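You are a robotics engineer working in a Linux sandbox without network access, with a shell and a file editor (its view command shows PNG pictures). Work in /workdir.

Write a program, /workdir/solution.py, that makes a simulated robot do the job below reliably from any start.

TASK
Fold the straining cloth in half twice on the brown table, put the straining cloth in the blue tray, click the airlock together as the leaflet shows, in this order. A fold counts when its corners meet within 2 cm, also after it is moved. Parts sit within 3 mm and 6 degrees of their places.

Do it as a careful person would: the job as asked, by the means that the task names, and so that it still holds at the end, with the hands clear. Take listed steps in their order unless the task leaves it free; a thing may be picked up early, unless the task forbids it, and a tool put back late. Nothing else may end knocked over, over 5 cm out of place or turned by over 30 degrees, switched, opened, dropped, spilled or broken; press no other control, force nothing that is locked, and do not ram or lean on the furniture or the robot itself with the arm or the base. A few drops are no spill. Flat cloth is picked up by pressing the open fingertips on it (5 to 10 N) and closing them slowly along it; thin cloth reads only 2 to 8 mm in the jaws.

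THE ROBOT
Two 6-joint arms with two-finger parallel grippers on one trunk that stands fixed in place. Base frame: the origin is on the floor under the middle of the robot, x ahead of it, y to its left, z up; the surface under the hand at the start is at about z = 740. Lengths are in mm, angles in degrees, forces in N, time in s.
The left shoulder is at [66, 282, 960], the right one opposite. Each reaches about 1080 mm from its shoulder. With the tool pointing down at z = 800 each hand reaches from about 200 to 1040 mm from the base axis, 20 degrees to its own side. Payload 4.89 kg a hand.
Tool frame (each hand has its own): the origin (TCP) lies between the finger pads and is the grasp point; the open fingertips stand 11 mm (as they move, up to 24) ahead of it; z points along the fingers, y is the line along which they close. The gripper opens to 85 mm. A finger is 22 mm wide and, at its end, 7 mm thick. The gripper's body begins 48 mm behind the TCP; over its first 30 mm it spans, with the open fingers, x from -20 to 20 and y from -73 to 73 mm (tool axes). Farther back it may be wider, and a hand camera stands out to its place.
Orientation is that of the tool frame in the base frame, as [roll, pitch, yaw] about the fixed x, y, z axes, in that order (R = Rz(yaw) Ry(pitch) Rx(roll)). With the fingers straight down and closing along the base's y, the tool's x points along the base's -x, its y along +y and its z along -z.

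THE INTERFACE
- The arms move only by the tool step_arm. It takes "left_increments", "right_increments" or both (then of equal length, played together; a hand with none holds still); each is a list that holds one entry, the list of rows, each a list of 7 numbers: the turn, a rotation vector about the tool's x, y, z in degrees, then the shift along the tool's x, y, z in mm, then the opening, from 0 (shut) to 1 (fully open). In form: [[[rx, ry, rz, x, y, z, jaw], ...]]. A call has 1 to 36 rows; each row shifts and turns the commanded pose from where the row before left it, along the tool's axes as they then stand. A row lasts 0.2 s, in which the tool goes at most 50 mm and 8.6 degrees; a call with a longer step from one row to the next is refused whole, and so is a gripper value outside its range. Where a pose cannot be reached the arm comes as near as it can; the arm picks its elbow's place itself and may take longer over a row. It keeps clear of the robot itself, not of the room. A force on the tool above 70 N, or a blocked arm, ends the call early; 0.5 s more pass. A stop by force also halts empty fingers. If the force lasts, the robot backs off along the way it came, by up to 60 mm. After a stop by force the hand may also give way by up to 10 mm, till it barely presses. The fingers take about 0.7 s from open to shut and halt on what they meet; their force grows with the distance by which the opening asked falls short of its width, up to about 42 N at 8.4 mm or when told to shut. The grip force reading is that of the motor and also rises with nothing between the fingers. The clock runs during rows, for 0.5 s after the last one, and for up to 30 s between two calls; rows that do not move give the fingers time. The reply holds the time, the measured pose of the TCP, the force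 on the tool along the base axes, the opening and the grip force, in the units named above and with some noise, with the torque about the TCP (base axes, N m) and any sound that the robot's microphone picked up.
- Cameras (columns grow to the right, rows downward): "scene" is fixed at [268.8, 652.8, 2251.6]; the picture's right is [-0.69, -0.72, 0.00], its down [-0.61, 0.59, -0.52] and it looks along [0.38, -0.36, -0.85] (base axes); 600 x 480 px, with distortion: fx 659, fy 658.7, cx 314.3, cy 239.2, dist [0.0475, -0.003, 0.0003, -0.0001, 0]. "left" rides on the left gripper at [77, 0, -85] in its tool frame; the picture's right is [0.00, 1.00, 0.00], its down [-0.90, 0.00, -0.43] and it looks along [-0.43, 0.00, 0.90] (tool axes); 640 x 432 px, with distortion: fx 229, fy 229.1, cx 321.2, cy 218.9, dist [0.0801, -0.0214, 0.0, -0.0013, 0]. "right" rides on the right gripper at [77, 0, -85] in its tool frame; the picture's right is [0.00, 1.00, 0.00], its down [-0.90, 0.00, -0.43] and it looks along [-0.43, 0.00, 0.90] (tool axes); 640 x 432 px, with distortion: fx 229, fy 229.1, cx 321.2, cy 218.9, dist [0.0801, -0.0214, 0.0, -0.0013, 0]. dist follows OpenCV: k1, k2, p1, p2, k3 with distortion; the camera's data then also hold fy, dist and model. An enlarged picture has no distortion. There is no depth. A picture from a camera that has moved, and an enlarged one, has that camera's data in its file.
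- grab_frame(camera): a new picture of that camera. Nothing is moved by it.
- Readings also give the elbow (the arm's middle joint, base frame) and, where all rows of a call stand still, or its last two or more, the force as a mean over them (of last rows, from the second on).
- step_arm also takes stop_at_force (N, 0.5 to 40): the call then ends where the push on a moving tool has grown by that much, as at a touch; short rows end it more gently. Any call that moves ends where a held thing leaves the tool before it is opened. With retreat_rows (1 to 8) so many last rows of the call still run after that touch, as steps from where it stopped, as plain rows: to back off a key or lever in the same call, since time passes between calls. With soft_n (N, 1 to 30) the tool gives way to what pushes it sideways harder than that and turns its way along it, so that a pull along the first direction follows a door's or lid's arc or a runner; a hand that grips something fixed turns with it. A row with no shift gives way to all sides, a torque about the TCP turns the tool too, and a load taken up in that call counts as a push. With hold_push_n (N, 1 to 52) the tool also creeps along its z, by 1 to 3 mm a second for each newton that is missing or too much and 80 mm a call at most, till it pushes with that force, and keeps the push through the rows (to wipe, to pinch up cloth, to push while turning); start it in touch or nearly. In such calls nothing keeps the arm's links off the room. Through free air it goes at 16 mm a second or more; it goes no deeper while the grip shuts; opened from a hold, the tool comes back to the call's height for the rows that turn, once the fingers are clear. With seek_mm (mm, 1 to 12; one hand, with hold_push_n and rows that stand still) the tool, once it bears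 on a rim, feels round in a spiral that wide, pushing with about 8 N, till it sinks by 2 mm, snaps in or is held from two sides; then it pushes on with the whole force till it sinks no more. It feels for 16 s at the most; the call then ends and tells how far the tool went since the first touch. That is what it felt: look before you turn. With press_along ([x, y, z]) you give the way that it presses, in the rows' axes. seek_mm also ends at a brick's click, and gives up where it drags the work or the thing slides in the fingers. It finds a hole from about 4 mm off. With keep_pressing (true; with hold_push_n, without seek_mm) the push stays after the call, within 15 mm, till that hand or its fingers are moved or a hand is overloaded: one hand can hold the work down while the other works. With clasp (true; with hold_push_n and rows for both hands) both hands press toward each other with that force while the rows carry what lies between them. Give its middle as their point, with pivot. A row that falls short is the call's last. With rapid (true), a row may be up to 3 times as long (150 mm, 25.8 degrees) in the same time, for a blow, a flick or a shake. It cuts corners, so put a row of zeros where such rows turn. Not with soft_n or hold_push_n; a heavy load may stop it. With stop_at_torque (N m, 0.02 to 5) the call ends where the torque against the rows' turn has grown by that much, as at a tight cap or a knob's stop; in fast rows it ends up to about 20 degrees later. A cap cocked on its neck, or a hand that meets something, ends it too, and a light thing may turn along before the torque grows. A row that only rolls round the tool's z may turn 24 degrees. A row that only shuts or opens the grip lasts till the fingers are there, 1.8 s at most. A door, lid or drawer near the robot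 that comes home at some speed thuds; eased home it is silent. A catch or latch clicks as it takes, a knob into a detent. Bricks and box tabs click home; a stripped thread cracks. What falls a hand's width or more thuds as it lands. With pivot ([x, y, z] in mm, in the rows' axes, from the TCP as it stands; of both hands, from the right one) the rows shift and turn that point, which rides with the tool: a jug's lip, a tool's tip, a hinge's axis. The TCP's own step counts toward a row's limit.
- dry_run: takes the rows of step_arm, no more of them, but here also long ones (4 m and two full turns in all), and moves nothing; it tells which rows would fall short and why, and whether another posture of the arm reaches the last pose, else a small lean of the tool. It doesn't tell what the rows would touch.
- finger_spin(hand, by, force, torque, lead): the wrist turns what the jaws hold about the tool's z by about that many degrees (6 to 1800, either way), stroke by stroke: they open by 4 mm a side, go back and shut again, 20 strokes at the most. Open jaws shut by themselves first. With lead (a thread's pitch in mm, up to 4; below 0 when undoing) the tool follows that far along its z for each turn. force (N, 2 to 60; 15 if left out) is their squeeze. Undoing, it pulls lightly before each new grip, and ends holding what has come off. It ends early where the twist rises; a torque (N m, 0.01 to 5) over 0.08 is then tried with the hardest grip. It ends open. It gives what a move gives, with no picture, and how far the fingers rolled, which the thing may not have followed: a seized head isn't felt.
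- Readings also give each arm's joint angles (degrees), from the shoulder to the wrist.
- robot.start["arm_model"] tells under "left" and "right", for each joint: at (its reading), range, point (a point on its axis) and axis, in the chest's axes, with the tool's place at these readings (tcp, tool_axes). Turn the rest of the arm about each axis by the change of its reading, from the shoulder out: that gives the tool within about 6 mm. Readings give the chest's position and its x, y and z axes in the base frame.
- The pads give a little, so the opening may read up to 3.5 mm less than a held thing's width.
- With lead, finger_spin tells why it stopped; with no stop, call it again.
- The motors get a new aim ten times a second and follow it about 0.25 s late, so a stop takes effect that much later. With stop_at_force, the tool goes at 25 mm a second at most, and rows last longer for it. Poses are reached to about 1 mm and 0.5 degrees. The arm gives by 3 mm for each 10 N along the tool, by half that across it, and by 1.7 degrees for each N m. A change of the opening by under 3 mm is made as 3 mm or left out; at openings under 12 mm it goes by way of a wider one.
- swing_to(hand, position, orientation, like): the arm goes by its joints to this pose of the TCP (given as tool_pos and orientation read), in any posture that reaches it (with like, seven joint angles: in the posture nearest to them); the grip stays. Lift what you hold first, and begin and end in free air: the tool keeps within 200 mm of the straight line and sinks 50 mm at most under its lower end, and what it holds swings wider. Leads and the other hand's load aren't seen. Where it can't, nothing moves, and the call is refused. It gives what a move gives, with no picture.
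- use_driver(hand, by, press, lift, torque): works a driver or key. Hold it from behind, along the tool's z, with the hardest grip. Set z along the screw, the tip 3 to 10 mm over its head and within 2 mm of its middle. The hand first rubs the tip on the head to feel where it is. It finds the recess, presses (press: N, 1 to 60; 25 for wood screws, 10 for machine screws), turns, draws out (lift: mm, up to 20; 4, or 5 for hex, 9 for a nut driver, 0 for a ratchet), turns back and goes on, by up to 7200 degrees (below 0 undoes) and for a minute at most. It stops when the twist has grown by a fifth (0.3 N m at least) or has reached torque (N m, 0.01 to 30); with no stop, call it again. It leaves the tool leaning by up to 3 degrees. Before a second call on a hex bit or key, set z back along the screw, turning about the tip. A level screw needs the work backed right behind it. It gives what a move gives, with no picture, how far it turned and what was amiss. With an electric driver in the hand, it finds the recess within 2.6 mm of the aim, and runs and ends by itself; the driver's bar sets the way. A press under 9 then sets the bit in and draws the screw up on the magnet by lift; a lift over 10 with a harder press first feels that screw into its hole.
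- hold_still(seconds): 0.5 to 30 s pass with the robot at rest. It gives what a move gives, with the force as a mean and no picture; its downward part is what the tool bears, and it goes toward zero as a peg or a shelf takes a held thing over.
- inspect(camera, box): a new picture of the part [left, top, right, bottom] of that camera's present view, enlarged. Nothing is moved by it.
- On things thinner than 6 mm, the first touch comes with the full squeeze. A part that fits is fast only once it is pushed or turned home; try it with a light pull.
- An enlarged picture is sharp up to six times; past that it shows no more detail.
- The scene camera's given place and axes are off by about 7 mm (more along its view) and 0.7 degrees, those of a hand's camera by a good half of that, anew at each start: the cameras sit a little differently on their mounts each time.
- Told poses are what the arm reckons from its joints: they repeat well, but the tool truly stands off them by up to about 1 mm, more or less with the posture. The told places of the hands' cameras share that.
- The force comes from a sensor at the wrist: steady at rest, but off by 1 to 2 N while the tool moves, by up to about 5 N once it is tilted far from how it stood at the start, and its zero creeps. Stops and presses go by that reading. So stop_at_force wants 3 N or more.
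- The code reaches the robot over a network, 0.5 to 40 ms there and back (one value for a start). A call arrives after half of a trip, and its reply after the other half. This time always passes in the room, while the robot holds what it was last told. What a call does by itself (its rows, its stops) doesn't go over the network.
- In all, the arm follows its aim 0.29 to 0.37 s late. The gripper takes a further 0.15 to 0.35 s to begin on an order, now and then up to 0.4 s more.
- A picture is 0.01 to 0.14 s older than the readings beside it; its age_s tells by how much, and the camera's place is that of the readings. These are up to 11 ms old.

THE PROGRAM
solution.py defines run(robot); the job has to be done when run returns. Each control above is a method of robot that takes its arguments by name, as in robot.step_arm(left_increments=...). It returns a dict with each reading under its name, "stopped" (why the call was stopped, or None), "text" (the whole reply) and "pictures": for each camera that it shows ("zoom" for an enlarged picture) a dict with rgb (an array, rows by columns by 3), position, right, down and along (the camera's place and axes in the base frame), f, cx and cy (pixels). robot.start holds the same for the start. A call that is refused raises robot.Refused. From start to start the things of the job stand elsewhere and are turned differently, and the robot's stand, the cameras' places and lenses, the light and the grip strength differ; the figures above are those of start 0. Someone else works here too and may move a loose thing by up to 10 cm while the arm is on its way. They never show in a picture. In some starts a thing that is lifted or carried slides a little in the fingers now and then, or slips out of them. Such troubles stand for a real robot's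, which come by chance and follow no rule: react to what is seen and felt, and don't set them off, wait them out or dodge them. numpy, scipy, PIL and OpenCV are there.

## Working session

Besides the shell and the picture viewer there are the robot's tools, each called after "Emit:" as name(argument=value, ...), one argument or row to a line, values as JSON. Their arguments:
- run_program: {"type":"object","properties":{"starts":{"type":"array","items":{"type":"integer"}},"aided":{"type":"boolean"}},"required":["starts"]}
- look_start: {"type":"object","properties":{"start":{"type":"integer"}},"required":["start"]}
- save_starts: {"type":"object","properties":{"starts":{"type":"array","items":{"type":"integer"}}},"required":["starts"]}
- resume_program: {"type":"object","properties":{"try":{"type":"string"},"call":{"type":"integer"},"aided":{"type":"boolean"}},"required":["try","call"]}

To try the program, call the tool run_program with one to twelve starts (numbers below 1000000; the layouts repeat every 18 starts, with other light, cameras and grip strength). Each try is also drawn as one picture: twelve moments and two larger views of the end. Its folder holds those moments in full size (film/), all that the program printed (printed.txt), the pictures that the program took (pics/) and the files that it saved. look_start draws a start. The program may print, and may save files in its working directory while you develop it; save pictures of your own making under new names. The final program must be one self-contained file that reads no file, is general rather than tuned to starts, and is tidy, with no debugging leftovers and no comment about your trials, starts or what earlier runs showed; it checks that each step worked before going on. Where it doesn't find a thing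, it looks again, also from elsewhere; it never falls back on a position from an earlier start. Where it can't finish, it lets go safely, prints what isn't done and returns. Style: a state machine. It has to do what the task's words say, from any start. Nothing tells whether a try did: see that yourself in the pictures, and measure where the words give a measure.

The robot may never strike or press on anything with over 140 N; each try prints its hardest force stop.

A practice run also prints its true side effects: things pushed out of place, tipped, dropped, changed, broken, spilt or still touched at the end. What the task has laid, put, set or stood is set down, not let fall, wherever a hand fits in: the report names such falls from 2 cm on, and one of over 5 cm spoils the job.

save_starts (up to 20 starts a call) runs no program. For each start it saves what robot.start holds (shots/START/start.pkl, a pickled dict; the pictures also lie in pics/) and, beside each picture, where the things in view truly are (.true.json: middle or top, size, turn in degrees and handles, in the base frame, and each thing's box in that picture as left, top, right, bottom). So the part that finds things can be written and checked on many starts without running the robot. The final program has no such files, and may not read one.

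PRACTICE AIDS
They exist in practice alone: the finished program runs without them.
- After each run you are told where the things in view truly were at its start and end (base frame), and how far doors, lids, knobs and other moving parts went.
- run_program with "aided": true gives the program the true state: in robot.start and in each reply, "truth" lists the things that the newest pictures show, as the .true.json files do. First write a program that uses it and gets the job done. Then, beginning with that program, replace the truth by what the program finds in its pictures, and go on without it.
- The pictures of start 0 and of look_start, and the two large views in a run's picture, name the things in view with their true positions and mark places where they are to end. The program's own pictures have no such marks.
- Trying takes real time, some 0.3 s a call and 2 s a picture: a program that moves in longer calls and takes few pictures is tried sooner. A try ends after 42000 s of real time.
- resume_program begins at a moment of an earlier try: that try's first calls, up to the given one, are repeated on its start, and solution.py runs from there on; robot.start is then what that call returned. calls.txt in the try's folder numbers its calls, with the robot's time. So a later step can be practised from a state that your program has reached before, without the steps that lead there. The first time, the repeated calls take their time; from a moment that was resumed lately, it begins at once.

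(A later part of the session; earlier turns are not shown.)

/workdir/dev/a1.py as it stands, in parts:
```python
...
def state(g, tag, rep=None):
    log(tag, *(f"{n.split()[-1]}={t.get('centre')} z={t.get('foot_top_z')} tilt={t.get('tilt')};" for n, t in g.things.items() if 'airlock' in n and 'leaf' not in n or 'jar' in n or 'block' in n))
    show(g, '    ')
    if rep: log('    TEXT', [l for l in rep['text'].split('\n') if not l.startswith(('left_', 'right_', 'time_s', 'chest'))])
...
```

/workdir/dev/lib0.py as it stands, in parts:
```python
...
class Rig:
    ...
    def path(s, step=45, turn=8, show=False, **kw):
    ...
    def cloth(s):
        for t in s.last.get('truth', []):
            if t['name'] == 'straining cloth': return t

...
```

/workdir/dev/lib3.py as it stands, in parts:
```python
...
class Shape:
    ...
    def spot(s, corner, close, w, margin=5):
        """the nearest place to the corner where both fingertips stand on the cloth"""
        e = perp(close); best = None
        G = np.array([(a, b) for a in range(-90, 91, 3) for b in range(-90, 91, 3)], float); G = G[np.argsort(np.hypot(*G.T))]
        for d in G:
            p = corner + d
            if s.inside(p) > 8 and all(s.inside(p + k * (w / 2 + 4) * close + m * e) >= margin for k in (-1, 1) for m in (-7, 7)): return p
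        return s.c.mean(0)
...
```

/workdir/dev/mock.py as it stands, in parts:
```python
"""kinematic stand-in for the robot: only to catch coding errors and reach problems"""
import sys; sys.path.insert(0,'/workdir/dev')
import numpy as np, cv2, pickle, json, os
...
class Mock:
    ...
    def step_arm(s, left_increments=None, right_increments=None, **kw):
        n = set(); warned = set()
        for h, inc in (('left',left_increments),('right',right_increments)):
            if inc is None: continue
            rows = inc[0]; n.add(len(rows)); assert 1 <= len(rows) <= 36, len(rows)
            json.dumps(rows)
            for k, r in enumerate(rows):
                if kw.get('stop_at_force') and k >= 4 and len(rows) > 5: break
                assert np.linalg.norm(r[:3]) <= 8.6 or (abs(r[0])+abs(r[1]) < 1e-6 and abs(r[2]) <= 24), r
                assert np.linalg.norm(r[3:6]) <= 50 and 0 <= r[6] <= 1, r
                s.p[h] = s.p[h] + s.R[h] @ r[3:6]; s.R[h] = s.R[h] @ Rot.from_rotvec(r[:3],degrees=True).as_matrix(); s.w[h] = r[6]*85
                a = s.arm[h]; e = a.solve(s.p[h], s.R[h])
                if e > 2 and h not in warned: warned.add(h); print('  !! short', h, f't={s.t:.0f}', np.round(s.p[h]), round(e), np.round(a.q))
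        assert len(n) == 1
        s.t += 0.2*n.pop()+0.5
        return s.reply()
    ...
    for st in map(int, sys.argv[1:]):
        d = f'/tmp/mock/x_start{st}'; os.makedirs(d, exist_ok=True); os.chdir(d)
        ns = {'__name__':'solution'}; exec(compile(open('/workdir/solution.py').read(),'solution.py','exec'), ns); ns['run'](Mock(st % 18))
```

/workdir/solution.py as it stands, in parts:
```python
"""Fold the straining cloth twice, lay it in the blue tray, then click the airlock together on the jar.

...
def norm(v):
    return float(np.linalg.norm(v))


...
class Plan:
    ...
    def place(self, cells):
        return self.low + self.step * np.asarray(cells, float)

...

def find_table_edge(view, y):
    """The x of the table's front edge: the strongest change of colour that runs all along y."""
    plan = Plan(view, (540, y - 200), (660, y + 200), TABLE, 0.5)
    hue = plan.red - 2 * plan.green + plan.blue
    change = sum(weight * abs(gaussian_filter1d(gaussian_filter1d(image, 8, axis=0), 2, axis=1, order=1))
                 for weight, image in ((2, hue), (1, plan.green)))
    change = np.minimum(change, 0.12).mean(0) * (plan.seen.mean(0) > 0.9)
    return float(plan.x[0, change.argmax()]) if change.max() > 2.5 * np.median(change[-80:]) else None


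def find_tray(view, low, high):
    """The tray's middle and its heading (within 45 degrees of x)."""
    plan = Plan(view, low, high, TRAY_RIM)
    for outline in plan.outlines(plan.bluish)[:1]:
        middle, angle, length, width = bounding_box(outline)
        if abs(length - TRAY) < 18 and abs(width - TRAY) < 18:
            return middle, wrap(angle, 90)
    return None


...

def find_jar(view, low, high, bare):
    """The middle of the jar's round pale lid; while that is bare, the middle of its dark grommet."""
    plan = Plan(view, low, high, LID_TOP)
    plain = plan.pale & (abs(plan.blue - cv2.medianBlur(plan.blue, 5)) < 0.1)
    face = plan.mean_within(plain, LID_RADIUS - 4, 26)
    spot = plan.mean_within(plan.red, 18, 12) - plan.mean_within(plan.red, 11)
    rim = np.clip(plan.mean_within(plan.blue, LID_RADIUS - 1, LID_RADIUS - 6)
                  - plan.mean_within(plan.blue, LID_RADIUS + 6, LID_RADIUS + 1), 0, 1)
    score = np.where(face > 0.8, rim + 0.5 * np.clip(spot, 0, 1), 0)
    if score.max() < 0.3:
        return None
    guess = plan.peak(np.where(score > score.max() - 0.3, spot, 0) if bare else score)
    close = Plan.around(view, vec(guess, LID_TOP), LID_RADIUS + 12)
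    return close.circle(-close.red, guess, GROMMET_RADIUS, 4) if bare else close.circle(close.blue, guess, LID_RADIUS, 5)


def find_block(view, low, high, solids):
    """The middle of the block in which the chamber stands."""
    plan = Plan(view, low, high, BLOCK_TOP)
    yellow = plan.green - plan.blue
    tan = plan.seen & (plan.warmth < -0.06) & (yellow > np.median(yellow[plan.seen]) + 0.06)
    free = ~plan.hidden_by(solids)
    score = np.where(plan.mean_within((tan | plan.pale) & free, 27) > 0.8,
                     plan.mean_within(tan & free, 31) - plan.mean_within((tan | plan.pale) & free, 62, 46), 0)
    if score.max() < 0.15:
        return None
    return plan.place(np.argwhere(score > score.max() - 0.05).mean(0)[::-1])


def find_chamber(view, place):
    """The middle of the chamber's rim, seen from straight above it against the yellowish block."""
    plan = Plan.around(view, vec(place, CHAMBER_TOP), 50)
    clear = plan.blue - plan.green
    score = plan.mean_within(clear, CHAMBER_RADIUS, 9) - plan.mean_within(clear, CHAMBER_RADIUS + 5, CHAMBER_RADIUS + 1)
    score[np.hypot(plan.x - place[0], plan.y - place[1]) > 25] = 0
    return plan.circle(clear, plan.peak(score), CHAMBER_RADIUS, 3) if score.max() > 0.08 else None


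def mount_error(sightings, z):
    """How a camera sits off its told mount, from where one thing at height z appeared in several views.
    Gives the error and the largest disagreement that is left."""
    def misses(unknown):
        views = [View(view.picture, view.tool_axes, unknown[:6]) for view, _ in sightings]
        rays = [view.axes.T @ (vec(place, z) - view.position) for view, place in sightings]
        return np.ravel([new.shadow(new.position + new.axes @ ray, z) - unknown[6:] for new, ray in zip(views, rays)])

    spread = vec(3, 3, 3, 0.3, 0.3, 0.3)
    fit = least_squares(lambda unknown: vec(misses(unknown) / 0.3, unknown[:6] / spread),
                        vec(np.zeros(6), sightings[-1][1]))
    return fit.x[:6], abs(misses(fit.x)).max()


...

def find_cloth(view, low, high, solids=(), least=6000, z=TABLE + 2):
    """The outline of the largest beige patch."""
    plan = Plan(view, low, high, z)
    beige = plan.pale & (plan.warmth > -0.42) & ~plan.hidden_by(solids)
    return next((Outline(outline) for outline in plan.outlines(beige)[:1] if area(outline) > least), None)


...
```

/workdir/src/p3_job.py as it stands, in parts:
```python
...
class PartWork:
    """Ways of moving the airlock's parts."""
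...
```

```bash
        self.arms.touch({'left': [home]})
        if self.arms.pose('left').tip[2] > home.tip[2] + 5:
            self.arms.press('left', 12, [self.arms.jaw['left']] * 5, seek_mm=6)
        if self.arms.pose('left').tip[2] > home.tip[2] + 5:
            raise Trouble(f'the {part.name} did not go in')
        if not self.parts.holding():
            return self.take_part
        self.parts.let_go()
        return self.press_part

    def press_part(self):
        """Press the part home with the fingertips, and feel that its top is where it belongs."""
        part, jar = self.loose[0], self.bench.place['jar']
        lean = lean_for('left', jar, part.seated + 15)
        home = astride(jar + min(lean, 8) * toward(bearing('left', jar)), part.seated, bearing('left', jar), lean,
                       part.pressed_at)
        self.arms.go('left', in_reach('left', home.moved(0, 0, 30)))
        self.arms.grip(['left'], part.pressed_at)
        if not self.arms.touch({'left': [home.moved(0, 0, -5)]}):
            raise Trouble(f'the {part.name} is not on the jar')
        self.arms.heard = ''
        for force in (12,) if part is BELL else (25, 50):
            if 'snap' not in self.arms.heard:
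                self.arms.press('left', force, [part.pressed_at] * 10)
        self.arms.go('left', home.moved(0, 0, 6))
        self.arms.touch({'left': [home.moved(0, 0, -5)]}, 3, step=1)
        proud = self.arms.pose('left').tip[2] - home.tip[2]
        self.arms.go('left', in_reach('left', home.moved(0, 0, 35)))
        if 'snap' not in self.arms.heard and proud > 1.8:
            raise Trouble(f'the {part.name} did not go home')
        self.loose.pop(0)
        return self.take_part if self.loose else self.finish

    def finish(self):
        self.bench.travel(**REST)
        self.undone.remove('clicking the airlock together')
        return None

    # Trouble

    def after_trouble(self, state):
        """Make things safe, and give the state from which to try again."""
        if state == self.seat_part:
            return self.seat_part
        self.let_go()
        if state in (self.spread_by_pinch, self.spread_by_front, self.first_fold, self.turn_strip, self.second_fold,
                     self.put_in_tray):
            return self.assess_cloth
        return state

    def let_go(self):
        """Put down whatever is held, and take the hands out of the way."""
        if self.cloth:
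            self.cloth.put_down()
        self.parts.put_back()
        for hand in HANDS:
            self.arms.grip([hand], max(self.arms.jaw[hand], 20))
        self.bench.travel(**REST)


def run(robot):
    job = Job(robot)
    state, visits = job.survey, Counter()
    try:
        while state:
            visits[state] += 1
            if visits[state] > (24 if state == job.assess_cloth else 9):
                raise Trouble(f'{state.__name__} has been tried too often')
            try:
                state = state()
            except (Trouble, robot.Refused) as trouble:
                print(f'{state.__name__}: {trouble}')
                state = job.after_trouble(state)
    except (Trouble, robot.Refused) as trouble:
        print(f'giving up: {trouble}')
        job.let_go()
    print('not done: ' + ', '.join(job.undone) if job.undone else 'done')
E
python3 - <<'E'
p='/workdir/src/p1_core.py'; s=open(p).read()
s=s.replace('''    def press(self, hand, force, rows, **options):
        """Push straight down with that force, whichever way the fingers lean."""''','''    def press(self, hand, force, openings, **options):
        """Push straight down with that force, whichever way the fingers lean, for a row at each opening."""''')
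s=s.replace("*[self.jaw[hand]] * rows, hold_push_n","*openings, hold_push_n")
open(p,'w').write(s)
E
cat > dev/wrap.py <<'E'


# ======================= development wrapper
import json, os, time, traceback
LOG = open('log.txt', 'w'); T0 = time.time(); TRUE = {}; SHOTS = [0]; STATE = ['init']; JOB = []
def log(*a): print(*a, file=LOG, flush=True)
def r1(v): return np.round(np.asarray(v, float), 1).tolist()
def corners_true():
    c = TRUE.get('straining cloth'); return np.array(c['own_corners'], float) if c and 'own_corners' in c else None
def gaps():
    k = corners_true()
    if k is None: return None
    D = np.linalg.norm(k[:, None] - k[None], axis=2); return np.round(np.sort(D[np.triu_indices(4, 1)])).astype(int).tolist()
def status(arms):
    return f"t={arms.reading['time_s']} rt={time.time()-T0:.0f} " + ' '.join(f"{h[0]}{r1(arms.pose(h).tip)} y{arms.pose(h).yaw:.0f} l{norm(arms.pose(h).lean):.0f} F{r1(arms.force(h))} w{arms.width(h)}" for h in HANDS)
_look = Camera.look
def look(self, low, high, z):
    v = _look(self, low, high, z); SHOTS[0] += 1; name = f'{SHOTS[0]:03d}_{STATE[0]}_{self.hand[0]}'
    TRUE.update({t['name']: t for t in self.arms.reading.get('truth', [])})
    cv2.imwrite(name + '.png', v.rgb[..., ::-1])
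    json.dump({**{k: np.asarray(x).tolist() for k, x in v.picture.items() if k != 'rgb'}, 'tool_axes': v.tool_axes.tolist(), 'error': self.error.tolist(), 'region': [r1(low), r1(high)], 'truth': list(TRUE.values())}, open(name + '.json', 'w'))
    log('   shot', name); return v
Camera.look = look
_note = Arms.note
CALLS = [0]
def note(self, reply):
    out = _note(self, reply); CALLS[0] += 1
    extra = [l[:170] for l in reply['text'].splitlines() if any(k in l for k in ('heard', 'out of reach', 'would meet', 'first touch', 'stopped'))]
    if extra: log('      !', extra, status(self))
    return out
Arms.note = note
def traced(owner, name, after=None):
    fn = getattr(owner, name)
    def wrapped(self, *a, **kw):
        out = fn(self, *a, **kw)
        log(f'  {name}', after(self, out, *a) if after else '', status(self.arms if hasattr(self, 'arms') else self)); return out
    wrapped.__name__ = name; setattr(owner, name, wrapped)
NAMES = {'jar': 'starter jar', 'chamber': 'airlock chamber', 'bell': 'airlock bell', 'cap': 'airlock cap'}
def off(name, p):
    t = TRUE.get(NAMES[name]); return f'{name} {r1(p)}' + (f" off {r1(p - vec(*t['centre'][:2]))}" if t else '')
traced(Bench, 'locate', lambda s, out, h, name, *a: off(name, out))
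traced(Bench, 'calibrate', lambda s, out, h, *a: r1(s.camera[h].error))
traced(Bench, 'locate_tray', lambda s, out: f"{r1(out[0])} {out[1]:.1f} true {[(t.get('centre'), t.get('yaw')) for n, t in TRUE.items() if 'tray' in n]}")
def seen(s, o):
    k = corners_true(); b = bounding_box(o.points)
    return (f"cover {o.cover:.2f} box {r1(b[0])} a{b[1]:.0f} {b[2]:.0f}x{b[3]:.0f} line {s.line:.0f}\n      true {None if k is None else k.astype(int).tolist()} gaps {gaps()}\n      edges "
            + '; '.join(f"{np.round(e.left).astype(int).tolist()}{np.round(e.right).astype(int).tolist()} L{e.length:.0f} m{e.merit:.0f}{' clean' * bool(e.clean)}" for e in o.edges()[:4]) + '\n     ')
traced(ClothWork, 'see', seen)
traced(ClothWork, 'see_corners', lambda s, out, *a: f"{r1(out)} L{norm(out[0]-out[1]):.0f} true {None if corners_true() is None else corners_true().astype(int).tolist()}")
for n in ('pinch', 'hang', 'pull_taut', 'slide', 'take_overhang', 'lay_end', 'draw_on'): traced(ClothWork, n)
for n in ('take', 'set_down'): traced(PartWork, n)
traced(Arms, 'press', lambda s, out, h, f, *a: f); traced(Arms, 'touch', lambda s, out, *a: out); traced(Arms, 'can_move', lambda s, out, *a: out)
STATES = [n for n in 'survey shift_tray park_parts assess_cloth spread_by_pinch spread_by_front first_fold turn_strip second_fold put_in_tray check_tray return_tray hand_over take_part seat_part press_part finish'.split() if hasattr(Job, n)] + list(globals().get('MORE_STATES', []))
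TRACE = []
def stated(name):
    fn = getattr(Job, name)
    def wrapped(self):
        STATE[0] = name; JOB[:] = [self]; log(f'== {name} call~{CALLS[0]}', status(self.arms))
        if name in ('spread_by_pinch', 'spread_by_front', 'first_fold'): TRACE.append({'spread_by_pinch': 'P', 'spread_by_front': 'E', 'first_fold': 'F'}[name] + f'{self.outline.cover:.2f}')
        if name in ('turn_strip', 'second_fold') and gaps(): TRACE.append(f'{name[:4]}{gaps()[:2]}')
        if name in ('put_in_tray', 'take_part') and gaps() and not any(t.startswith(name[:4]) for t in TRACE): TRACE.append(f'{name[:4]}[{gaps()[-1]}]')
        jump = detour(self, name)
        if jump is not False: return jump
        try: return fn(self)
        except Exception as e: log('  TROUBLE', repr(e), status(self.arms)); raise
    wrapped.__name__ = name; setattr(Job, name, wrapped)
for n in STATES: stated(n)
_run = run
def run(robot):
    try: _run(robot)
    except Exception:
        log(traceback.format_exc()); print('CRASH', traceback.format_exc()[-400:])
    log('TRACE', *TRACE); print(*TRACE, f'rt={time.time()-T0:.0f}')
START = int(os.getcwd().split('start')[-1].split('_')[0])
E
cat > dev/m_air.py <<'E'
def detour(job, name):
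    if name == 'assess_cloth': return job.return_tray
    return False
E
cat > dev/m_full.py <<'E'
def detour(job, name): return False
E
cat > build.sh <<'E'
#!/bin/sh
cd /workdir
if [ -n "$1" ]; then cat src/p1_core.py src/p2_vision.py src/p3_job.py dev/wrap.py dev/m_$1.py > solution.py; else cat src/p1_core.py src/p2_vision.py src/p3_job.py > solution.py; fi
python3 -m py_compile solution.py && wc -l solution.py
E
chmod +x build.sh; ./build.sh full; python3 -m pyflakes solution.py 2>/dev/null | head
```

```text
1329 solution.py
```

```bash
cd /workdir; cat > dev/mock2.py <<'E'
"""runs the real program against scripted findings: catches coding errors and reach problems"""
import sys, os; sys.path.insert(0,'/workdir/dev')
import numpy as np
from mock import Mock
def poly(P):
    P=np.array(P,float); return np.vstack([np.linspace(a,b,int(np.linalg.norm(b-a)),endpoint=False) for a,b in zip(P,np.roll(P,-1,0))]).astype(np.float32)
for st in map(int, sys.argv[1:]):
    d = f'/tmp/mock/x_start{st}'; os.makedirs(d, exist_ok=True); os.chdir(d)
    ns = {'__name__':'solution'}; exec(compile(open('/workdir/solution.py').read(),'solution.py','exec'), ns)
    m = Mock(st % 18); T = m.things; xy = lambda n: np.array(T[n]['centre'][:2], float); job = lambda: ns['JOB'][0]; state = lambda: ns['STATE'][0]
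    m.draw = lambda pic, shape: {**pic, 'rgb': np.full((*shape, 3), (95, 69, 48), np.uint8)}
    ns['find_jar'] = lambda *a: xy('starter jar'); ns['find_block'] = ns['find_chamber'] = lambda *a: xy('airlock chamber')
    for n in ('cap', 'bell'):
        f = (lambda n: lambda *a: job().bench.place.get(n, xy('airlock ' + n)))(n); ns['find_' + n] = f; ns[n.upper()] = ns[n.upper()]._replace(find=f)
    tray = T.get('blue tray') or T['tray']; home = np.array(tray.get('centre', tray.get('top'))[:2], float), (tray['yaw'] + 45) % 90 - 45; aside = np.array([722.5, -470]), 0
    cnt = {}
    def find_tray(*a):
        s = state(); cnt[s] = cnt.get(s, 0) + 1
        return home if s == 'survey' or (s, cnt[s]) == ('shift_tray', 1) or (s == 'return_tray' and cnt[s] > 1) else aside
    ns['find_tray'] = find_tray; ns['mount_error'] = lambda *a: (np.zeros(6), 0); ns['find_table_edge'] = lambda *a: 594.5
    def shapes():
        y = job().cloth.line; sq = lambda x0, x1, r, y=y: [(x0, y + r), (x0, y - r), (x1, y - r), (x1, y + r)]
        yield [(828, 99), (700, -10), (734, -150), (880, -60)]
        yield [(640, y + 150), (660, y - 170), (900, y - 100), (800, y + 60)]
        yield sq(625, 930, 150)
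        yield sq(625, 930, 150)
        yield sq(625, 945, 167); yield sq(632, 800, 167); yield sq(610, 944, 84, y - 15); yield sq(623, 791, 84, y - 15)
    G = shapes()
    def find_cloth(view, low, high, *a, **kw):
        s = state(); y = job().cloth.line
        P = next(G) if s == 'assess_cloth' else [(632, y + 167), (632, y - 167), (690, y - 167), (690, y + 167)] if s == 'first_fold' else [(730, y + 69), (730, y - 99), (790, y - 99), (790, y + 69)] if s == 'second_fold' else aside[0] + 84 * np.array([(-1, 1), (-1, -1), (1, -1), (1, 1)])
        return ns['Outline'](poly(P))
    ns['find_cloth'] = find_cloth
    step = m.step_arm
    def step_arm(**kw):
        stop = kw.pop('stop_at_force', None)
        if stop and state().startswith('spread'): kw['stop_at_force'] = stop
        r = step(**kw)
        if stop and state() == 'press_part': r['stopped'] = 'touch'
        for h in ('left', 'right'):
            if any(abs(m.w[h] - w) < .1 for w in (28.5, 14.5, 33.5)): r[h + '_width'] = m.w[h] + 6
        return r
    m.step_arm = step_arm; rep = m.reply
    def reply(*a, **k):
        r = rep(*a, **k)
        for h in ('left', 'right'):
            if any(abs(m.w[h] - w) < .1 for w in (28.5, 14.5, 33.5)): r[h + '_width'] = m.w[h] + 6
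        return r
    m.reply = reply
    print('---', st); ns['run'](m); print('sim time', round(m.t))
E
./build.sh full; python3 dev/mock2.py 0 9 2>&1 | tail -40
```

```text
1329 solution.py
--- 0
done
P0.22 P0.42 E0.82 P0.82 F0.96 turn[320, 320] seco[320, 320] put_[460] take[460] rt=5
sim time 486
--- 9
done
P0.22 P0.42 E0.82 P0.82 F0.96 turn[320, 320] seco[320, 320] put_[460] take[460] rt=4
sim time 485
```

```bash
cd /workdir; python3 dev/mock2.py 1 2 3 4 5 6 7 8 10 11 12 13 14 15 16 17 2>&1 | grep -v "^P0\|^sim\|^done" | tr '\n' ' '; ./build.sh air
```

```text
--- 1 --- 2 --- 3 --- 4 --- 5 --- 6 --- 7 --- 8 --- 10 --- 11 --- 12 --- 13 --- 14 --- 15 --- 16 --- 17 1331 solution.py
```

```bash
cd /workdir; cat > dev/m_air.py <<'E'
def detour(job, name):
    if name == 'assess_cloth': return job.return_tray
    return False
_move = PartWork.move
def move(self, part, spot): return _move(self, part, spot - (62, 0) if spot[1] > -300 else spot)
PartWork.move = move
E
./build.sh air
```

```text
1334 solution.py
```

Emit:
run_program(
  starts=[252,253,255,256,257,259,260,261,262,265,266,268],
  aided=true,
)

```text
start 252: the program ran to its end; ended at 319 s after 185 calls; force stops 0; side effects: none; picture: runs/014_start252/film.png
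truly, at the start (base frame, mm): straining cloth middle [805.0, -14.0, 760.0], its own corners [[813.0, 72.0, 741.0], [895.0, 36.0, 754.0], [722.0, -89.0, 741.0], [772.0, 51.0, 749.0]], 26% lying open; brown table top [918.0, -25.0, 740.0], turned -90.0 degrees; tray top [795.0, -273.0, 744.0], turned -88.0 degrees; starter jar middle [919.0, 266.0, 804.0], turned -61.0 degrees; airlock bell middle [883.0, -92.0, 756.0], turned -7.0 degrees; airlock chamber middle [798.0, 217.0, 781.0], turned 5.0 degrees; airlock cap middle [969.0, -310.0, 748.0], turned 26.0 degrees; blue tray middle [795.0, -273.0, 751.0], turned -88.0 degrees; drying block middle [798.0, 217.0, 752.0], turned -85.0 degrees
truly, at the end (base frame, mm): straining cloth middle [805.0, -14.0, 760.0], its own corners [[813.0, 72.0, 741.0], [895.0, 36.0, 754.0], [722.0, -89.0, 741.0], [772.0, 51.0, 749.0]], 26% lying open; brown table top [918.0, -25.0, 740.0], turned -90.0 degrees; tray top [795.0, -275.0, 744.0], turned -88.0 degrees; starter jar middle [911.0, 339.0, 804.0], turned -57.0 degrees; airlock bell middle [911.0, 339.0, 906.0], turned 36.0 degrees; airlock chamber middle [911.0, 339.0, 886.0], turned 16.0 degrees; airlock cap middle [911.0, 339.0, 921.0], turned 85.0 degrees; drying block middle [798.0, 217.0, 752.0], turned -85.0 degrees; blue tray middle [795.0, -275.0, 751.0], turned -88.0 degrees
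not done: folding the cloth twice, laying it in the tray
take[214] rt=973

start 253: the program ran to its end; ended at 346 s after 205 calls; force stops 0; side effects: none; picture: runs/014_start253/film.png
truly, at the start (base frame, mm): straining cloth middle [805.0, -14.0, 760.0], its own corners [[813.0, 72.0, 741.0], [895.0, 36.0, 754.0], [722.0, -89.0, 741.0], [772.0, 51.0, 749.0]], 26% lying open; brown table top [918.0, -25.0, 740.0], turned -90.0 degrees; tray top [732.0, -316.0, 744.0], turned -87.0 degrees; starter jar middle [867.0, 297.0, 804.0], turned -54.0 degrees; airlock bell middle [882.0, -201.0, 756.0], turned -2.0 degrees; airlock chamber middle [809.0, 147.0, 781.0], turned 20.0 degrees; airlock cap middle [969.0, -294.0, 748.0], turned -33.0 degrees; drying block middle [809.0, 147.0, 752.0], turned -70.0 degrees
truly, at the end (base frame, mm): straining cloth middle [805.0, -14.0, 760.0], its own corners [[813.0, 72.0, 741.0], [895.0, 36.0, 754.0], [722.0, -89.0, 741.0], [772.0, 51.0, 749.0]], 26% lying open; brown table top [918.0, -25.0, 740.0], turned -90.0 degrees; tray top [734.0, -317.0, 744.0], turned -87.0 degrees; starter jar middle [867.0, 297.0, 804.0], turned -48.0 degrees; airlock bell middle [866.0, 298.0, 906.0], turned 53.0 degrees; airlock chamber middle [867.0, 297.0, 886.0], turned 28.0 degrees; airlock cap middle [867.0, 297.0, 921.0], turned 22.0 degrees; blue tray middle [734.0, -317.0, 751.0], turned -87.0 degrees; drying block middle [809.0, 147.0, 752.0], turned -70.0 degrees
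hand_over: the cap was missed
not done: folding the cloth twice, laying it in the tray
take[214] rt=1024

start 255: the program ran to its end; ended at 273 s after 161 calls; force stops 0; side effects: none; picture: runs/014_start255/film.png
truly, at the start (base frame, mm): straining cloth middle [805.0, -14.0, 760.0], its own corners [[813.0, 72.0, 741.0], [895.0, 36.0, 754.0], [722.0, -89.0, 741.0], [772.0, 51.0, 749.0]], 26% lying open; brown table top [918.0, -25.0, 740.0], turned -90.0 degrees; tray top [736.0, -326.0, 744.0], turned -95.0 degrees; starter jar middle [934.0, 195.0, 804.0], turned -89.0 degrees; airlock bell middle [1020.0, -190.0, 756.0], turned -14.0 degrees; airlock chamber middle [663.0, 226.0, 781.0], turned 34.0 degrees; airlock cap middle [933.0, -301.0, 748.0], turned 9.0 degrees; blue tray middle [736.0, -326.0, 751.0], turned -95.0 degrees; drying block middle [663.0, 226.0, 752.0], turned -56.0 degrees
truly, at the end (base frame, mm): straining cloth middle [803.0, -14.0, 758.0], its own corners [[813.0, 72.0, 741.0], [895.0, 36.0, 754.0], [722.0, -88.0, 741.0], [771.0, 51.0, 747.0]], 27% lying open; brown table top [918.0, -25.0, 740.0], turned -90.0 degrees; tray top [738.0, -324.0, 744.0], turned -94.0 degrees; starter jar middle [934.0, 195.0, 804.0], turned -89.0 degrees; airlock bell middle [934.0, 196.0, 906.0], turned 28.0 degrees; airlock chamber middle [934.0, 195.0, 886.0], turned 38.0 degrees; airlock cap middle [934.0, 195.0, 921.0], turned 52.0 degrees; drying block middle [663.0, 226.0, 752.0], turned -56.0 degrees; blue tray middle [738.0, -324.0, 751.0], turned -94.0 degrees
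not done: folding the cloth twice, laying it in the tray
take[214] rt=821

start 256: the program ran to its end; ended at 310 s after 181 calls; force stops 0; side effects: none; picture: runs/014_start256/film.png
truly, at the start (base frame, mm): straining cloth middle [805.0, -14.0, 760.0], its own corners [[813.0, 72.0, 741.0], [895.0, 36.0, 754.0], [722.0, -89.0, 741.0], [772.0, 51.0, 749.0]], 26% lying open; brown table top [918.0, -25.0, 740.0], turned -90.0 degrees; tray top [791.0, -305.0, 744.0], turned -90.0 degrees; starter jar middle [933.0, 280.0, 804.0], turned -114.0 degrees; airlock bell middle [1075.0, -145.0, 756.0], turned -6.0 degrees; airlock chamber middle [729.0, 138.0, 781.0], turned 11.0 degrees; airlock cap middle [975.0, -296.0, 748.0], turned 13.0 degrees; drying block middle [729.0, 138.0, 752.0], turned -79.0 degrees; blue tray middle [791.0, -305.0, 751.0], turned -90.0 degrees
truly, at the end (base frame, mm): straining cloth middle [803.0, -14.0, 759.0], its own corners [[813.0, 72.0, 741.0], [895.0, 36.0, 754.0], [722.0, -89.0, 741.0], [775.0, 51.0, 747.0]], 27% lying open; brown table top [918.0, -25.0, 740.0], turned -90.0 degrees; tray top [795.0, -308.0, 744.0], turned -91.0 degrees; starter jar middle [931.0, 278.0, 804.0], turned -109.0 degrees; airlock bell middle [932.0, 278.0, 906.0], turned 44.0 degrees; airlock chamber middle [931.0, 278.0, 886.0], turned 23.0 degrees; airlock cap middle [931.0, 278.0, 921.0], turned 57.0 degrees; blue tray middle [795.0, -308.0, 751.0], turned -91.0 degrees; drying block middle [729.0, 138.0, 752.0], turned -79.0 degrees
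not done: folding the cloth twice, laying it in the tray
take[214] rt=992

start 257: the program ran to its end; ended at 289 s after 176 calls; force stops 0; side effects: none; picture: runs/014_start257/film.png
truly, at the start (base frame, mm): straining cloth middle [805.0, -14.0, 760.0], its own corners [[813.0, 72.0, 741.0], [895.0, 36.0, 754.0], [722.0, -89.0, 741.0], [772.0, 51.0, 749.0]], 26% lying open; brown table top [918.0, -25.0, 740.0], turned -90.0 degrees; tray top [759.0, -331.0, 744.0], turned -70.0 degrees; starter jar middle [856.0, 265.0, 804.0], turned -120.0 degrees; airlock bell middle [921.0, -99.0, 756.0], turned -39.0 degrees; airlock chamber middle [713.0, 221.0, 781.0], turned -25.0 degrees; airlock cap middle [963.0, -319.0, 748.0], turned -17.0 degrees; drying block middle [713.0, 221.0, 752.0], turned -115.0 degrees
truly, at the end (base frame, mm): straining cloth middle [805.0, -14.0, 760.0], its own corners [[813.0, 72.0, 741.0], [895.0, 36.0, 754.0], [722.0, -89.0, 741.0], [772.0, 51.0, 749.0]], 26% lying open; brown table top [918.0, -25.0, 740.0], turned -90.0 degrees; tray top [762.0, -333.0, 744.0], turned -71.0 degrees; starter jar middle [856.0, 265.0, 804.0], turned -120.0 degrees; airlock bell middle [855.0, 266.0, 906.0], turned 1.0 degrees; airlock chamber middle [856.0, 265.0, 886.0], turned -12.0 degrees; airlock cap middle [856.0, 265.0, 921.0], turned 38.0 degrees; drying block middle [713.0, 221.0, 752.0], turned -115.0 degrees; blue tray middle [762.0, -333.0, 751.0], turned -71.0 degrees
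not done: folding the cloth twice, laying it in the tray
take[214] rt=819

start 259: the program ran to its end; ended at 290 s after 175 calls; force stops 0; side effects: none; picture: runs/014_start259/film.png
truly, at the start (base frame, mm): straining cloth middle [805.0, -14.0, 760.0], its own corners [[813.0, 72.0, 741.0], [895.0, 36.0, 754.0], [722.0, -89.0, 741.0], [772.0, 51.0, 749.0]], 26% lying open; brown table top [918.0, -25.0, 740.0], turned -90.0 degrees; tray top [791.0, -272.0, 744.0], turned -88.0 degrees; starter jar middle [855.0, 267.0, 804.0], turned -119.0 degrees; airlock bell middle [942.0, -174.0, 756.0], turned -34.0 degrees; airlock chamber middle [704.0, 136.0, 781.0], turned -25.0 degrees; airlock cap middle [1015.0, -297.0, 748.0], turned 11.0 degrees; drying block middle [704.0, 136.0, 752.0], turned -115.0 degrees
truly, at the end (base frame, mm): straining cloth middle [805.0, -14.0, 760.0], its own corners [[813.0, 72.0, 741.0], [895.0, 36.0, 754.0], [722.0, -89.0, 741.0], [772.0, 51.0, 749.0]], 26% lying open; brown table top [918.0, -25.0, 740.0], turned -90.0 degrees; tray top [794.0, -277.0, 744.0], turned -89.0 degrees; starter jar middle [855.0, 267.0, 804.0], turned -119.0 degrees; airlock bell middle [855.0, 266.0, 906.0], turned 13.0 degrees; airlock chamber middle [855.0, 267.0, 886.0], turned -12.0 degrees; airlock cap middle [855.0, 267.0, 921.0], turned 65.0 degrees; drying block middle [704.0, 136.0, 752.0], turned -115.0 degrees; blue tray middle [794.0, -277.0, 751.0], turned -89.0 degrees
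not done: folding the cloth twice, laying it in the tray
take[214] rt=834

start 260: the program ran to its end; ended at 320 s after 199 calls; force stops 0; side effects: none; picture: runs/014_start260/film.png
truly, at the start (base frame, mm): straining cloth middle [805.0, -14.0, 760.0], its own corners [[813.0, 72.0, 741.0], [895.0, 36.0, 754.0], [722.0, -89.0, 741.0], [772.0, 51.0, 749.0]], 26% lying open; brown table top [918.0, -25.0, 740.0], turned -90.0 degrees; tray top [784.0, -301.0, 744.0], turned -80.0 degrees; starter jar middle [892.0, 163.0, 804.0], turned -87.0 degrees; airlock bell middle [882.0, -95.0, 756.0], turned 16.0 degrees; airlock chamber middle [689.0, 148.0, 781.0], turned -13.0 degrees; airlock cap middle [1002.0, -282.0, 748.0], turned -22.0 degrees; blue tray middle [784.0, -301.0, 751.0], turned -80.0 degrees; drying block middle [689.0, 148.0, 752.0], turned -103.0 degrees
truly, at the end (base frame, mm): straining cloth middle [805.0, -14.0, 760.0], its own corners [[813.0, 72.0, 741.0], [895.0, 36.0, 754.0], [722.0, -89.0, 741.0], [772.0, 51.0, 749.0]], 26% lying open; brown table top [918.0, -25.0, 740.0], turned -90.0 degrees; tray top [786.0, -303.0, 744.0], turned -81.0 degrees; starter jar middle [892.0, 163.0, 804.0], turned -87.0 degrees; airlock bell middle [893.0, 162.0, 906.0], turned 47.0 degrees; airlock chamber middle [892.0, 163.0, 886.0], turned -7.0 degrees; airlock cap middle [892.0, 163.0, 921.0], turned 20.0 degrees; blue tray middle [786.0, -303.0, 751.0], turned -81.0 degrees; drying block middle [689.0, 147.0, 752.0], turned -103.0 degrees
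take_part: the cap was missed
not done: folding the cloth twice, laying it in the tray
take[214] rt=900

start 261: the program ran to its end; ended at 495 s after 374 calls; force stops 0; side effects: none; picture: runs/014_start261/film.png
truly, at the start (base frame, mm): straining cloth middle [805.0, -14.0, 760.0], its own corners [[813.0, 72.0, 741.0], [895.0, 36.0, 754.0], [722.0, -89.0, 741.0], [772.0, 51.0, 749.0]], 26% lying open; brown table top [918.0, -25.0, 740.0], turned -90.0 degrees; tray top [773.0, -298.0, 744.0], turned -88.0 degrees; starter jar middle [731.0, 147.0, 804.0], turned -88.0 degrees; airlock bell middle [1077.0, -153.0, 756.0], turned -16.0 degrees; airlock chamber middle [759.0, 258.0, 781.0], turned -32.0 degrees; airlock cap middle [954.0, -271.0, 748.0], turned 17.0 degrees; drying block middle [759.0, 258.0, 752.0], turned -122.0 degrees
truly, at the end (base frame, mm): straining cloth middle [804.0, -14.0, 759.0], its own corners [[813.0, 72.0, 741.0], [895.0, 36.0, 754.0], [722.0, -89.0, 741.0], [774.0, 51.0, 748.0]], 26% lying open; brown table top [918.0, -25.0, 740.0], turned -90.0 degrees; tray top [775.0, -302.0, 744.0], turned -88.0 degrees; starter jar middle [731.0, 147.0, 804.0], turned -88.0 degrees; airlock bell middle [699.0, -50.0, 756.0], turned 0.0 degrees; airlock chamber middle [731.0, 147.0, 886.0], turned 48.0 degrees; airlock cap middle [974.0, -555.0, 748.0], turned -2.0 degrees; drying block middle [759.0, 258.0, 752.0], turned -122.0 degrees; blue tray middle [775.0, -302.0, 751.0], turned -88.0 degrees; airlock leaflet middle [1013.0, 278.0, 873.0], turned -89.0 degrees
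take_part: the bell is not where it was
take_part: the bell is not where it was
take_part: the bell is not where it was
take_part: the bell is not where it was
hand_over: the bell is not to be seen
hand_over: the bell is not where it was
hand_over: the bell is not where it was
hand_over: the bell is not where it was
hand_over: the bell is not where it was
hand_over: the bell is not where it was
hand_over: the bell is not where it was
hand_over: the bell is not to be seen
giving up: hand_over has been tried too often
not done: folding the cloth twice, laying it in the tray, clicking the airlock together
take[214] rt=1283

start 262: the program ran to its end; ended at 369 s after 251 calls; force stops 0; side effects: none; picture: runs/014_start262/film.png
truly, at the start (base frame, mm): straining cloth middle [805.0, -14.0, 760.0], its own corners [[813.0, 72.0, 741.0], [895.0, 36.0, 754.0], [722.0, -89.0, 741.0], [772.0, 51.0, 749.0]], 26% lying open; brown table top [918.0, -25.0, 740.0], turned -90.0 degrees; tray top [763.0, -295.0, 744.0], turned -85.0 degrees; starter jar middle [947.0, 258.0, 804.0], turned -92.0 degrees; airlock bell middle [917.0, -112.0, 756.0], turned -14.0 degrees; airlock chamber middle [781.0, 160.0, 781.0], turned -10.0 degrees; airlock cap middle [993.0, -290.0, 748.0], turned 31.0 degrees; blue tray middle [763.0, -295.0, 751.0], turned -85.0 degrees
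truly, at the end (base frame, mm): straining cloth middle [805.0, -14.0, 760.0], its own corners [[813.0, 72.0, 741.0], [895.0, 36.0, 754.0], [722.0, -89.0, 741.0], [772.0, 51.0, 749.0]], 26% lying open; brown table top [918.0, -25.0, 740.0], turned -90.0 degrees; tray top [766.0, -302.0, 744.0], turned -86.0 degrees; starter jar middle [947.0, 258.0, 804.0], turned -92.0 degrees; airlock bell middle [949.0, 261.0, 906.0], turned 30.0 degrees; airlock chamber middle [947.0, 258.0, 886.0], turned -1.0 degrees; airlock cap middle [648.0, 36.0, 759.0], turned -177.0 degrees; blue tray middle [766.0, -302.0, 751.0], turned -86.0 degrees; drying block middle [781.0, 160.0, 752.0], turned -100.0 degrees
take_part: the cap was missed
take_part: the cap is not where it was
take_part: the cap is not where it was
take_part: the cap is not where it was
take_part: the cap is not where it was
giving up: take_part has been tried too often
not done: folding the cloth twice, laying it in the tray, clicking the airlock together
take[214] rt=999

start 265: the program ran to its end; ended at 315 s after 181 calls; force stops 0; side effects: none; picture: runs/014_start265/film.png
truly, at the start (base frame, mm): straining cloth middle [805.0, -14.0, 760.0], its own corners [[813.0, 72.0, 741.0], [895.0, 36.0, 754.0], [722.0, -89.0, 741.0], [772.0, 51.0, 749.0]], 26% lying open; brown table top [918.0, -25.0, 740.0], turned -90.0 degrees; tray top [780.0, -293.0, 744.0], turned -100.0 degrees; starter jar middle [899.0, 303.0, 804.0], turned -75.0 degrees; airlock bell middle [876.0, -87.0, 756.0], turned 4.0 degrees; airlock chamber middle [671.0, 156.0, 781.0], turned -34.0 degrees; airlock cap middle [954.0, -296.0, 748.0], turned -22.0 degrees; blue tray middle [780.0, -293.0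, 751.0], turned -100.0 degrees; drying block middle [671.0, 156.0, 752.0], turned -124.0 degrees
truly, at the end (base frame, mm): straining cloth middle [805.0, -14.0, 760.0], its own corners [[813.0, 72.0, 741.0], [895.0, 36.0, 754.0], [722.0, -89.0, 741.0], [772.0, 51.0, 749.0]], 26% lying open; brown table top [918.0, -25.0, 740.0], turned -90.0 degrees; tray top [781.0, -295.0, 744.0], turned -100.0 degrees; starter jar middle [899.0, 303.0, 804.0], turned -74.0 degrees; airlock bell middle [899.0, 302.0, 906.0], turned 63.0 degrees; airlock chamber middle [899.0, 303.0, 886.0], turned -18.0 degrees; airlock cap middle [899.0, 303.0, 921.0], turned 20.0 degrees; drying block middle [671.0, 156.0, 752.0], turned -124.0 degrees; blue tray middle [781.0, -295.0, 751.0], turned -100.0 degrees
not done: folding the cloth twice, laying it in the tray
take[214] rt=1021

start 266: the program ran to its end; ended at 407 s after 284 calls; force stops 0; side effects: none; picture: runs/014_start266/film.png
truly, at the start (base frame, mm): straining cloth middle [805.0, -14.0, 760.0], its own corners [[813.0, 72.0, 741.0], [895.0, 36.0, 754.0], [722.0, -89.0, 741.0], [772.0, 51.0, 749.0]], 26% lying open; brown table top [918.0, -25.0, 740.0], turned -90.0 degrees; tray top [742.0, -318.0, 744.0], turned -93.0 degrees; starter jar middle [903.0, 182.0, 804.0], turned -76.0 degrees; airlock bell middle [883.0, -114.0, 756.0], turned 34.0 degrees; airlock chamber middle [745.0, 277.0, 781.0], turned 4.0 degrees; airlock cap middle [1069.0, -167.0, 748.0], turned 8.0 degrees; drying block middle [745.0, 277.0, 752.0], turned -86.0 degrees
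truly, at the end (base frame, mm): straining cloth middle [899.0, 128.0, 808.0], its own corners [[789.0, 143.0, 744.0], [993.0, 100.0, 741.0], [958.0, 168.0, 830.0], [932.0, 89.0, 758.0]], 19% lying open; brown table top [918.0, -25.0, 740.0], turned -90.0 degrees; tray top [743.0, -322.0, 744.0], turned -93.0 degrees; starter jar middle [903.0, 182.0, 804.0], turned -76.0 degrees; airlock bell middle [902.0, 180.0, 906.0], turned 69.0 degrees; airlock chamber middle [903.0, 182.0, 886.0], turned 8.0 degrees; airlock cap middle [903.0, 170.0, 928.0], turned 41.0 degrees; drying block middle [745.0, 277.0, 752.0], turned -86.0 degrees; blue tray middle [743.0, -322.0, 751.0], turned -93.0 degrees
seat_part: the cap did not go in
seat_part: the left hand stopped short of [902. 167. 966.]: None
take_part: the cap is not where it was
take_part: the cap is not where it was
take_part: the cap is not where it was
take_part: the cap is not where it was
giving up: take_part has been tried too often
not done: folding the cloth twice, laying it in the tray, clicking the airlock together
take[214] rt=1643

start 268: the program ran to its end; ended at 336 s after 196 calls; force stops 0; side effects: none; picture: runs/014_start268/film.png
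truly, at the start (base frame, mm): straining cloth middle [805.0, -14.0, 760.0], its own corners [[813.0, 72.0, 741.0], [895.0, 36.0, 754.0], [722.0, -89.0, 741.0], [772.0, 51.0, 749.0]], 26% lying open; brown table top [918.0, -25.0, 740.0], turned -90.0 degrees; tray top [744.0, -329.0, 744.0], turned -88.0 degrees; starter jar middle [946.0, 267.0, 804.0], turned -103.0 degrees; airlock bell middle [859.0, -102.0, 756.0], turned -24.0 degrees; airlock chamber middle [694.0, 209.0, 781.0], turned 34.0 degrees; airlock cap middle [958.0, -281.0, 748.0], turned -11.0 degrees; drying block middle [694.0, 209.0, 752.0], turned -56.0 degrees; blue tray middle [744.0, -329.0, 751.0], turned -88.0 degrees
truly, at the end (base frame, mm): straining cloth middle [805.0, -14.0, 760.0], its own corners [[813.0, 72.0, 741.0], [895.0, 36.0, 754.0], [722.0, -89.0, 741.0], [772.0, 51.0, 749.0]], 26% lying open; brown table top [918.0, -25.0, 740.0], turned -90.0 degrees; tray top [744.0, -332.0, 744.0], turned -88.0 degrees; starter jar middle [946.0, 267.0, 804.0], turned -103.0 degrees; airlock bell middle [947.0, 267.0, 906.0], turned 21.0 degrees; airlock chamber middle [946.0, 267.0, 886.0], turned 43.0 degrees; airlock cap middle [946.0, 267.0, 921.0], turned 42.0 degrees; drying block middle [694.0, 209.0, 752.0], turned -56.0 degrees; blue tray middle [744.0, -332.0, 751.0], turned -88.0 degrees
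not done: folding the cloth twice, laying it in the tray
take[214] rt=993
```

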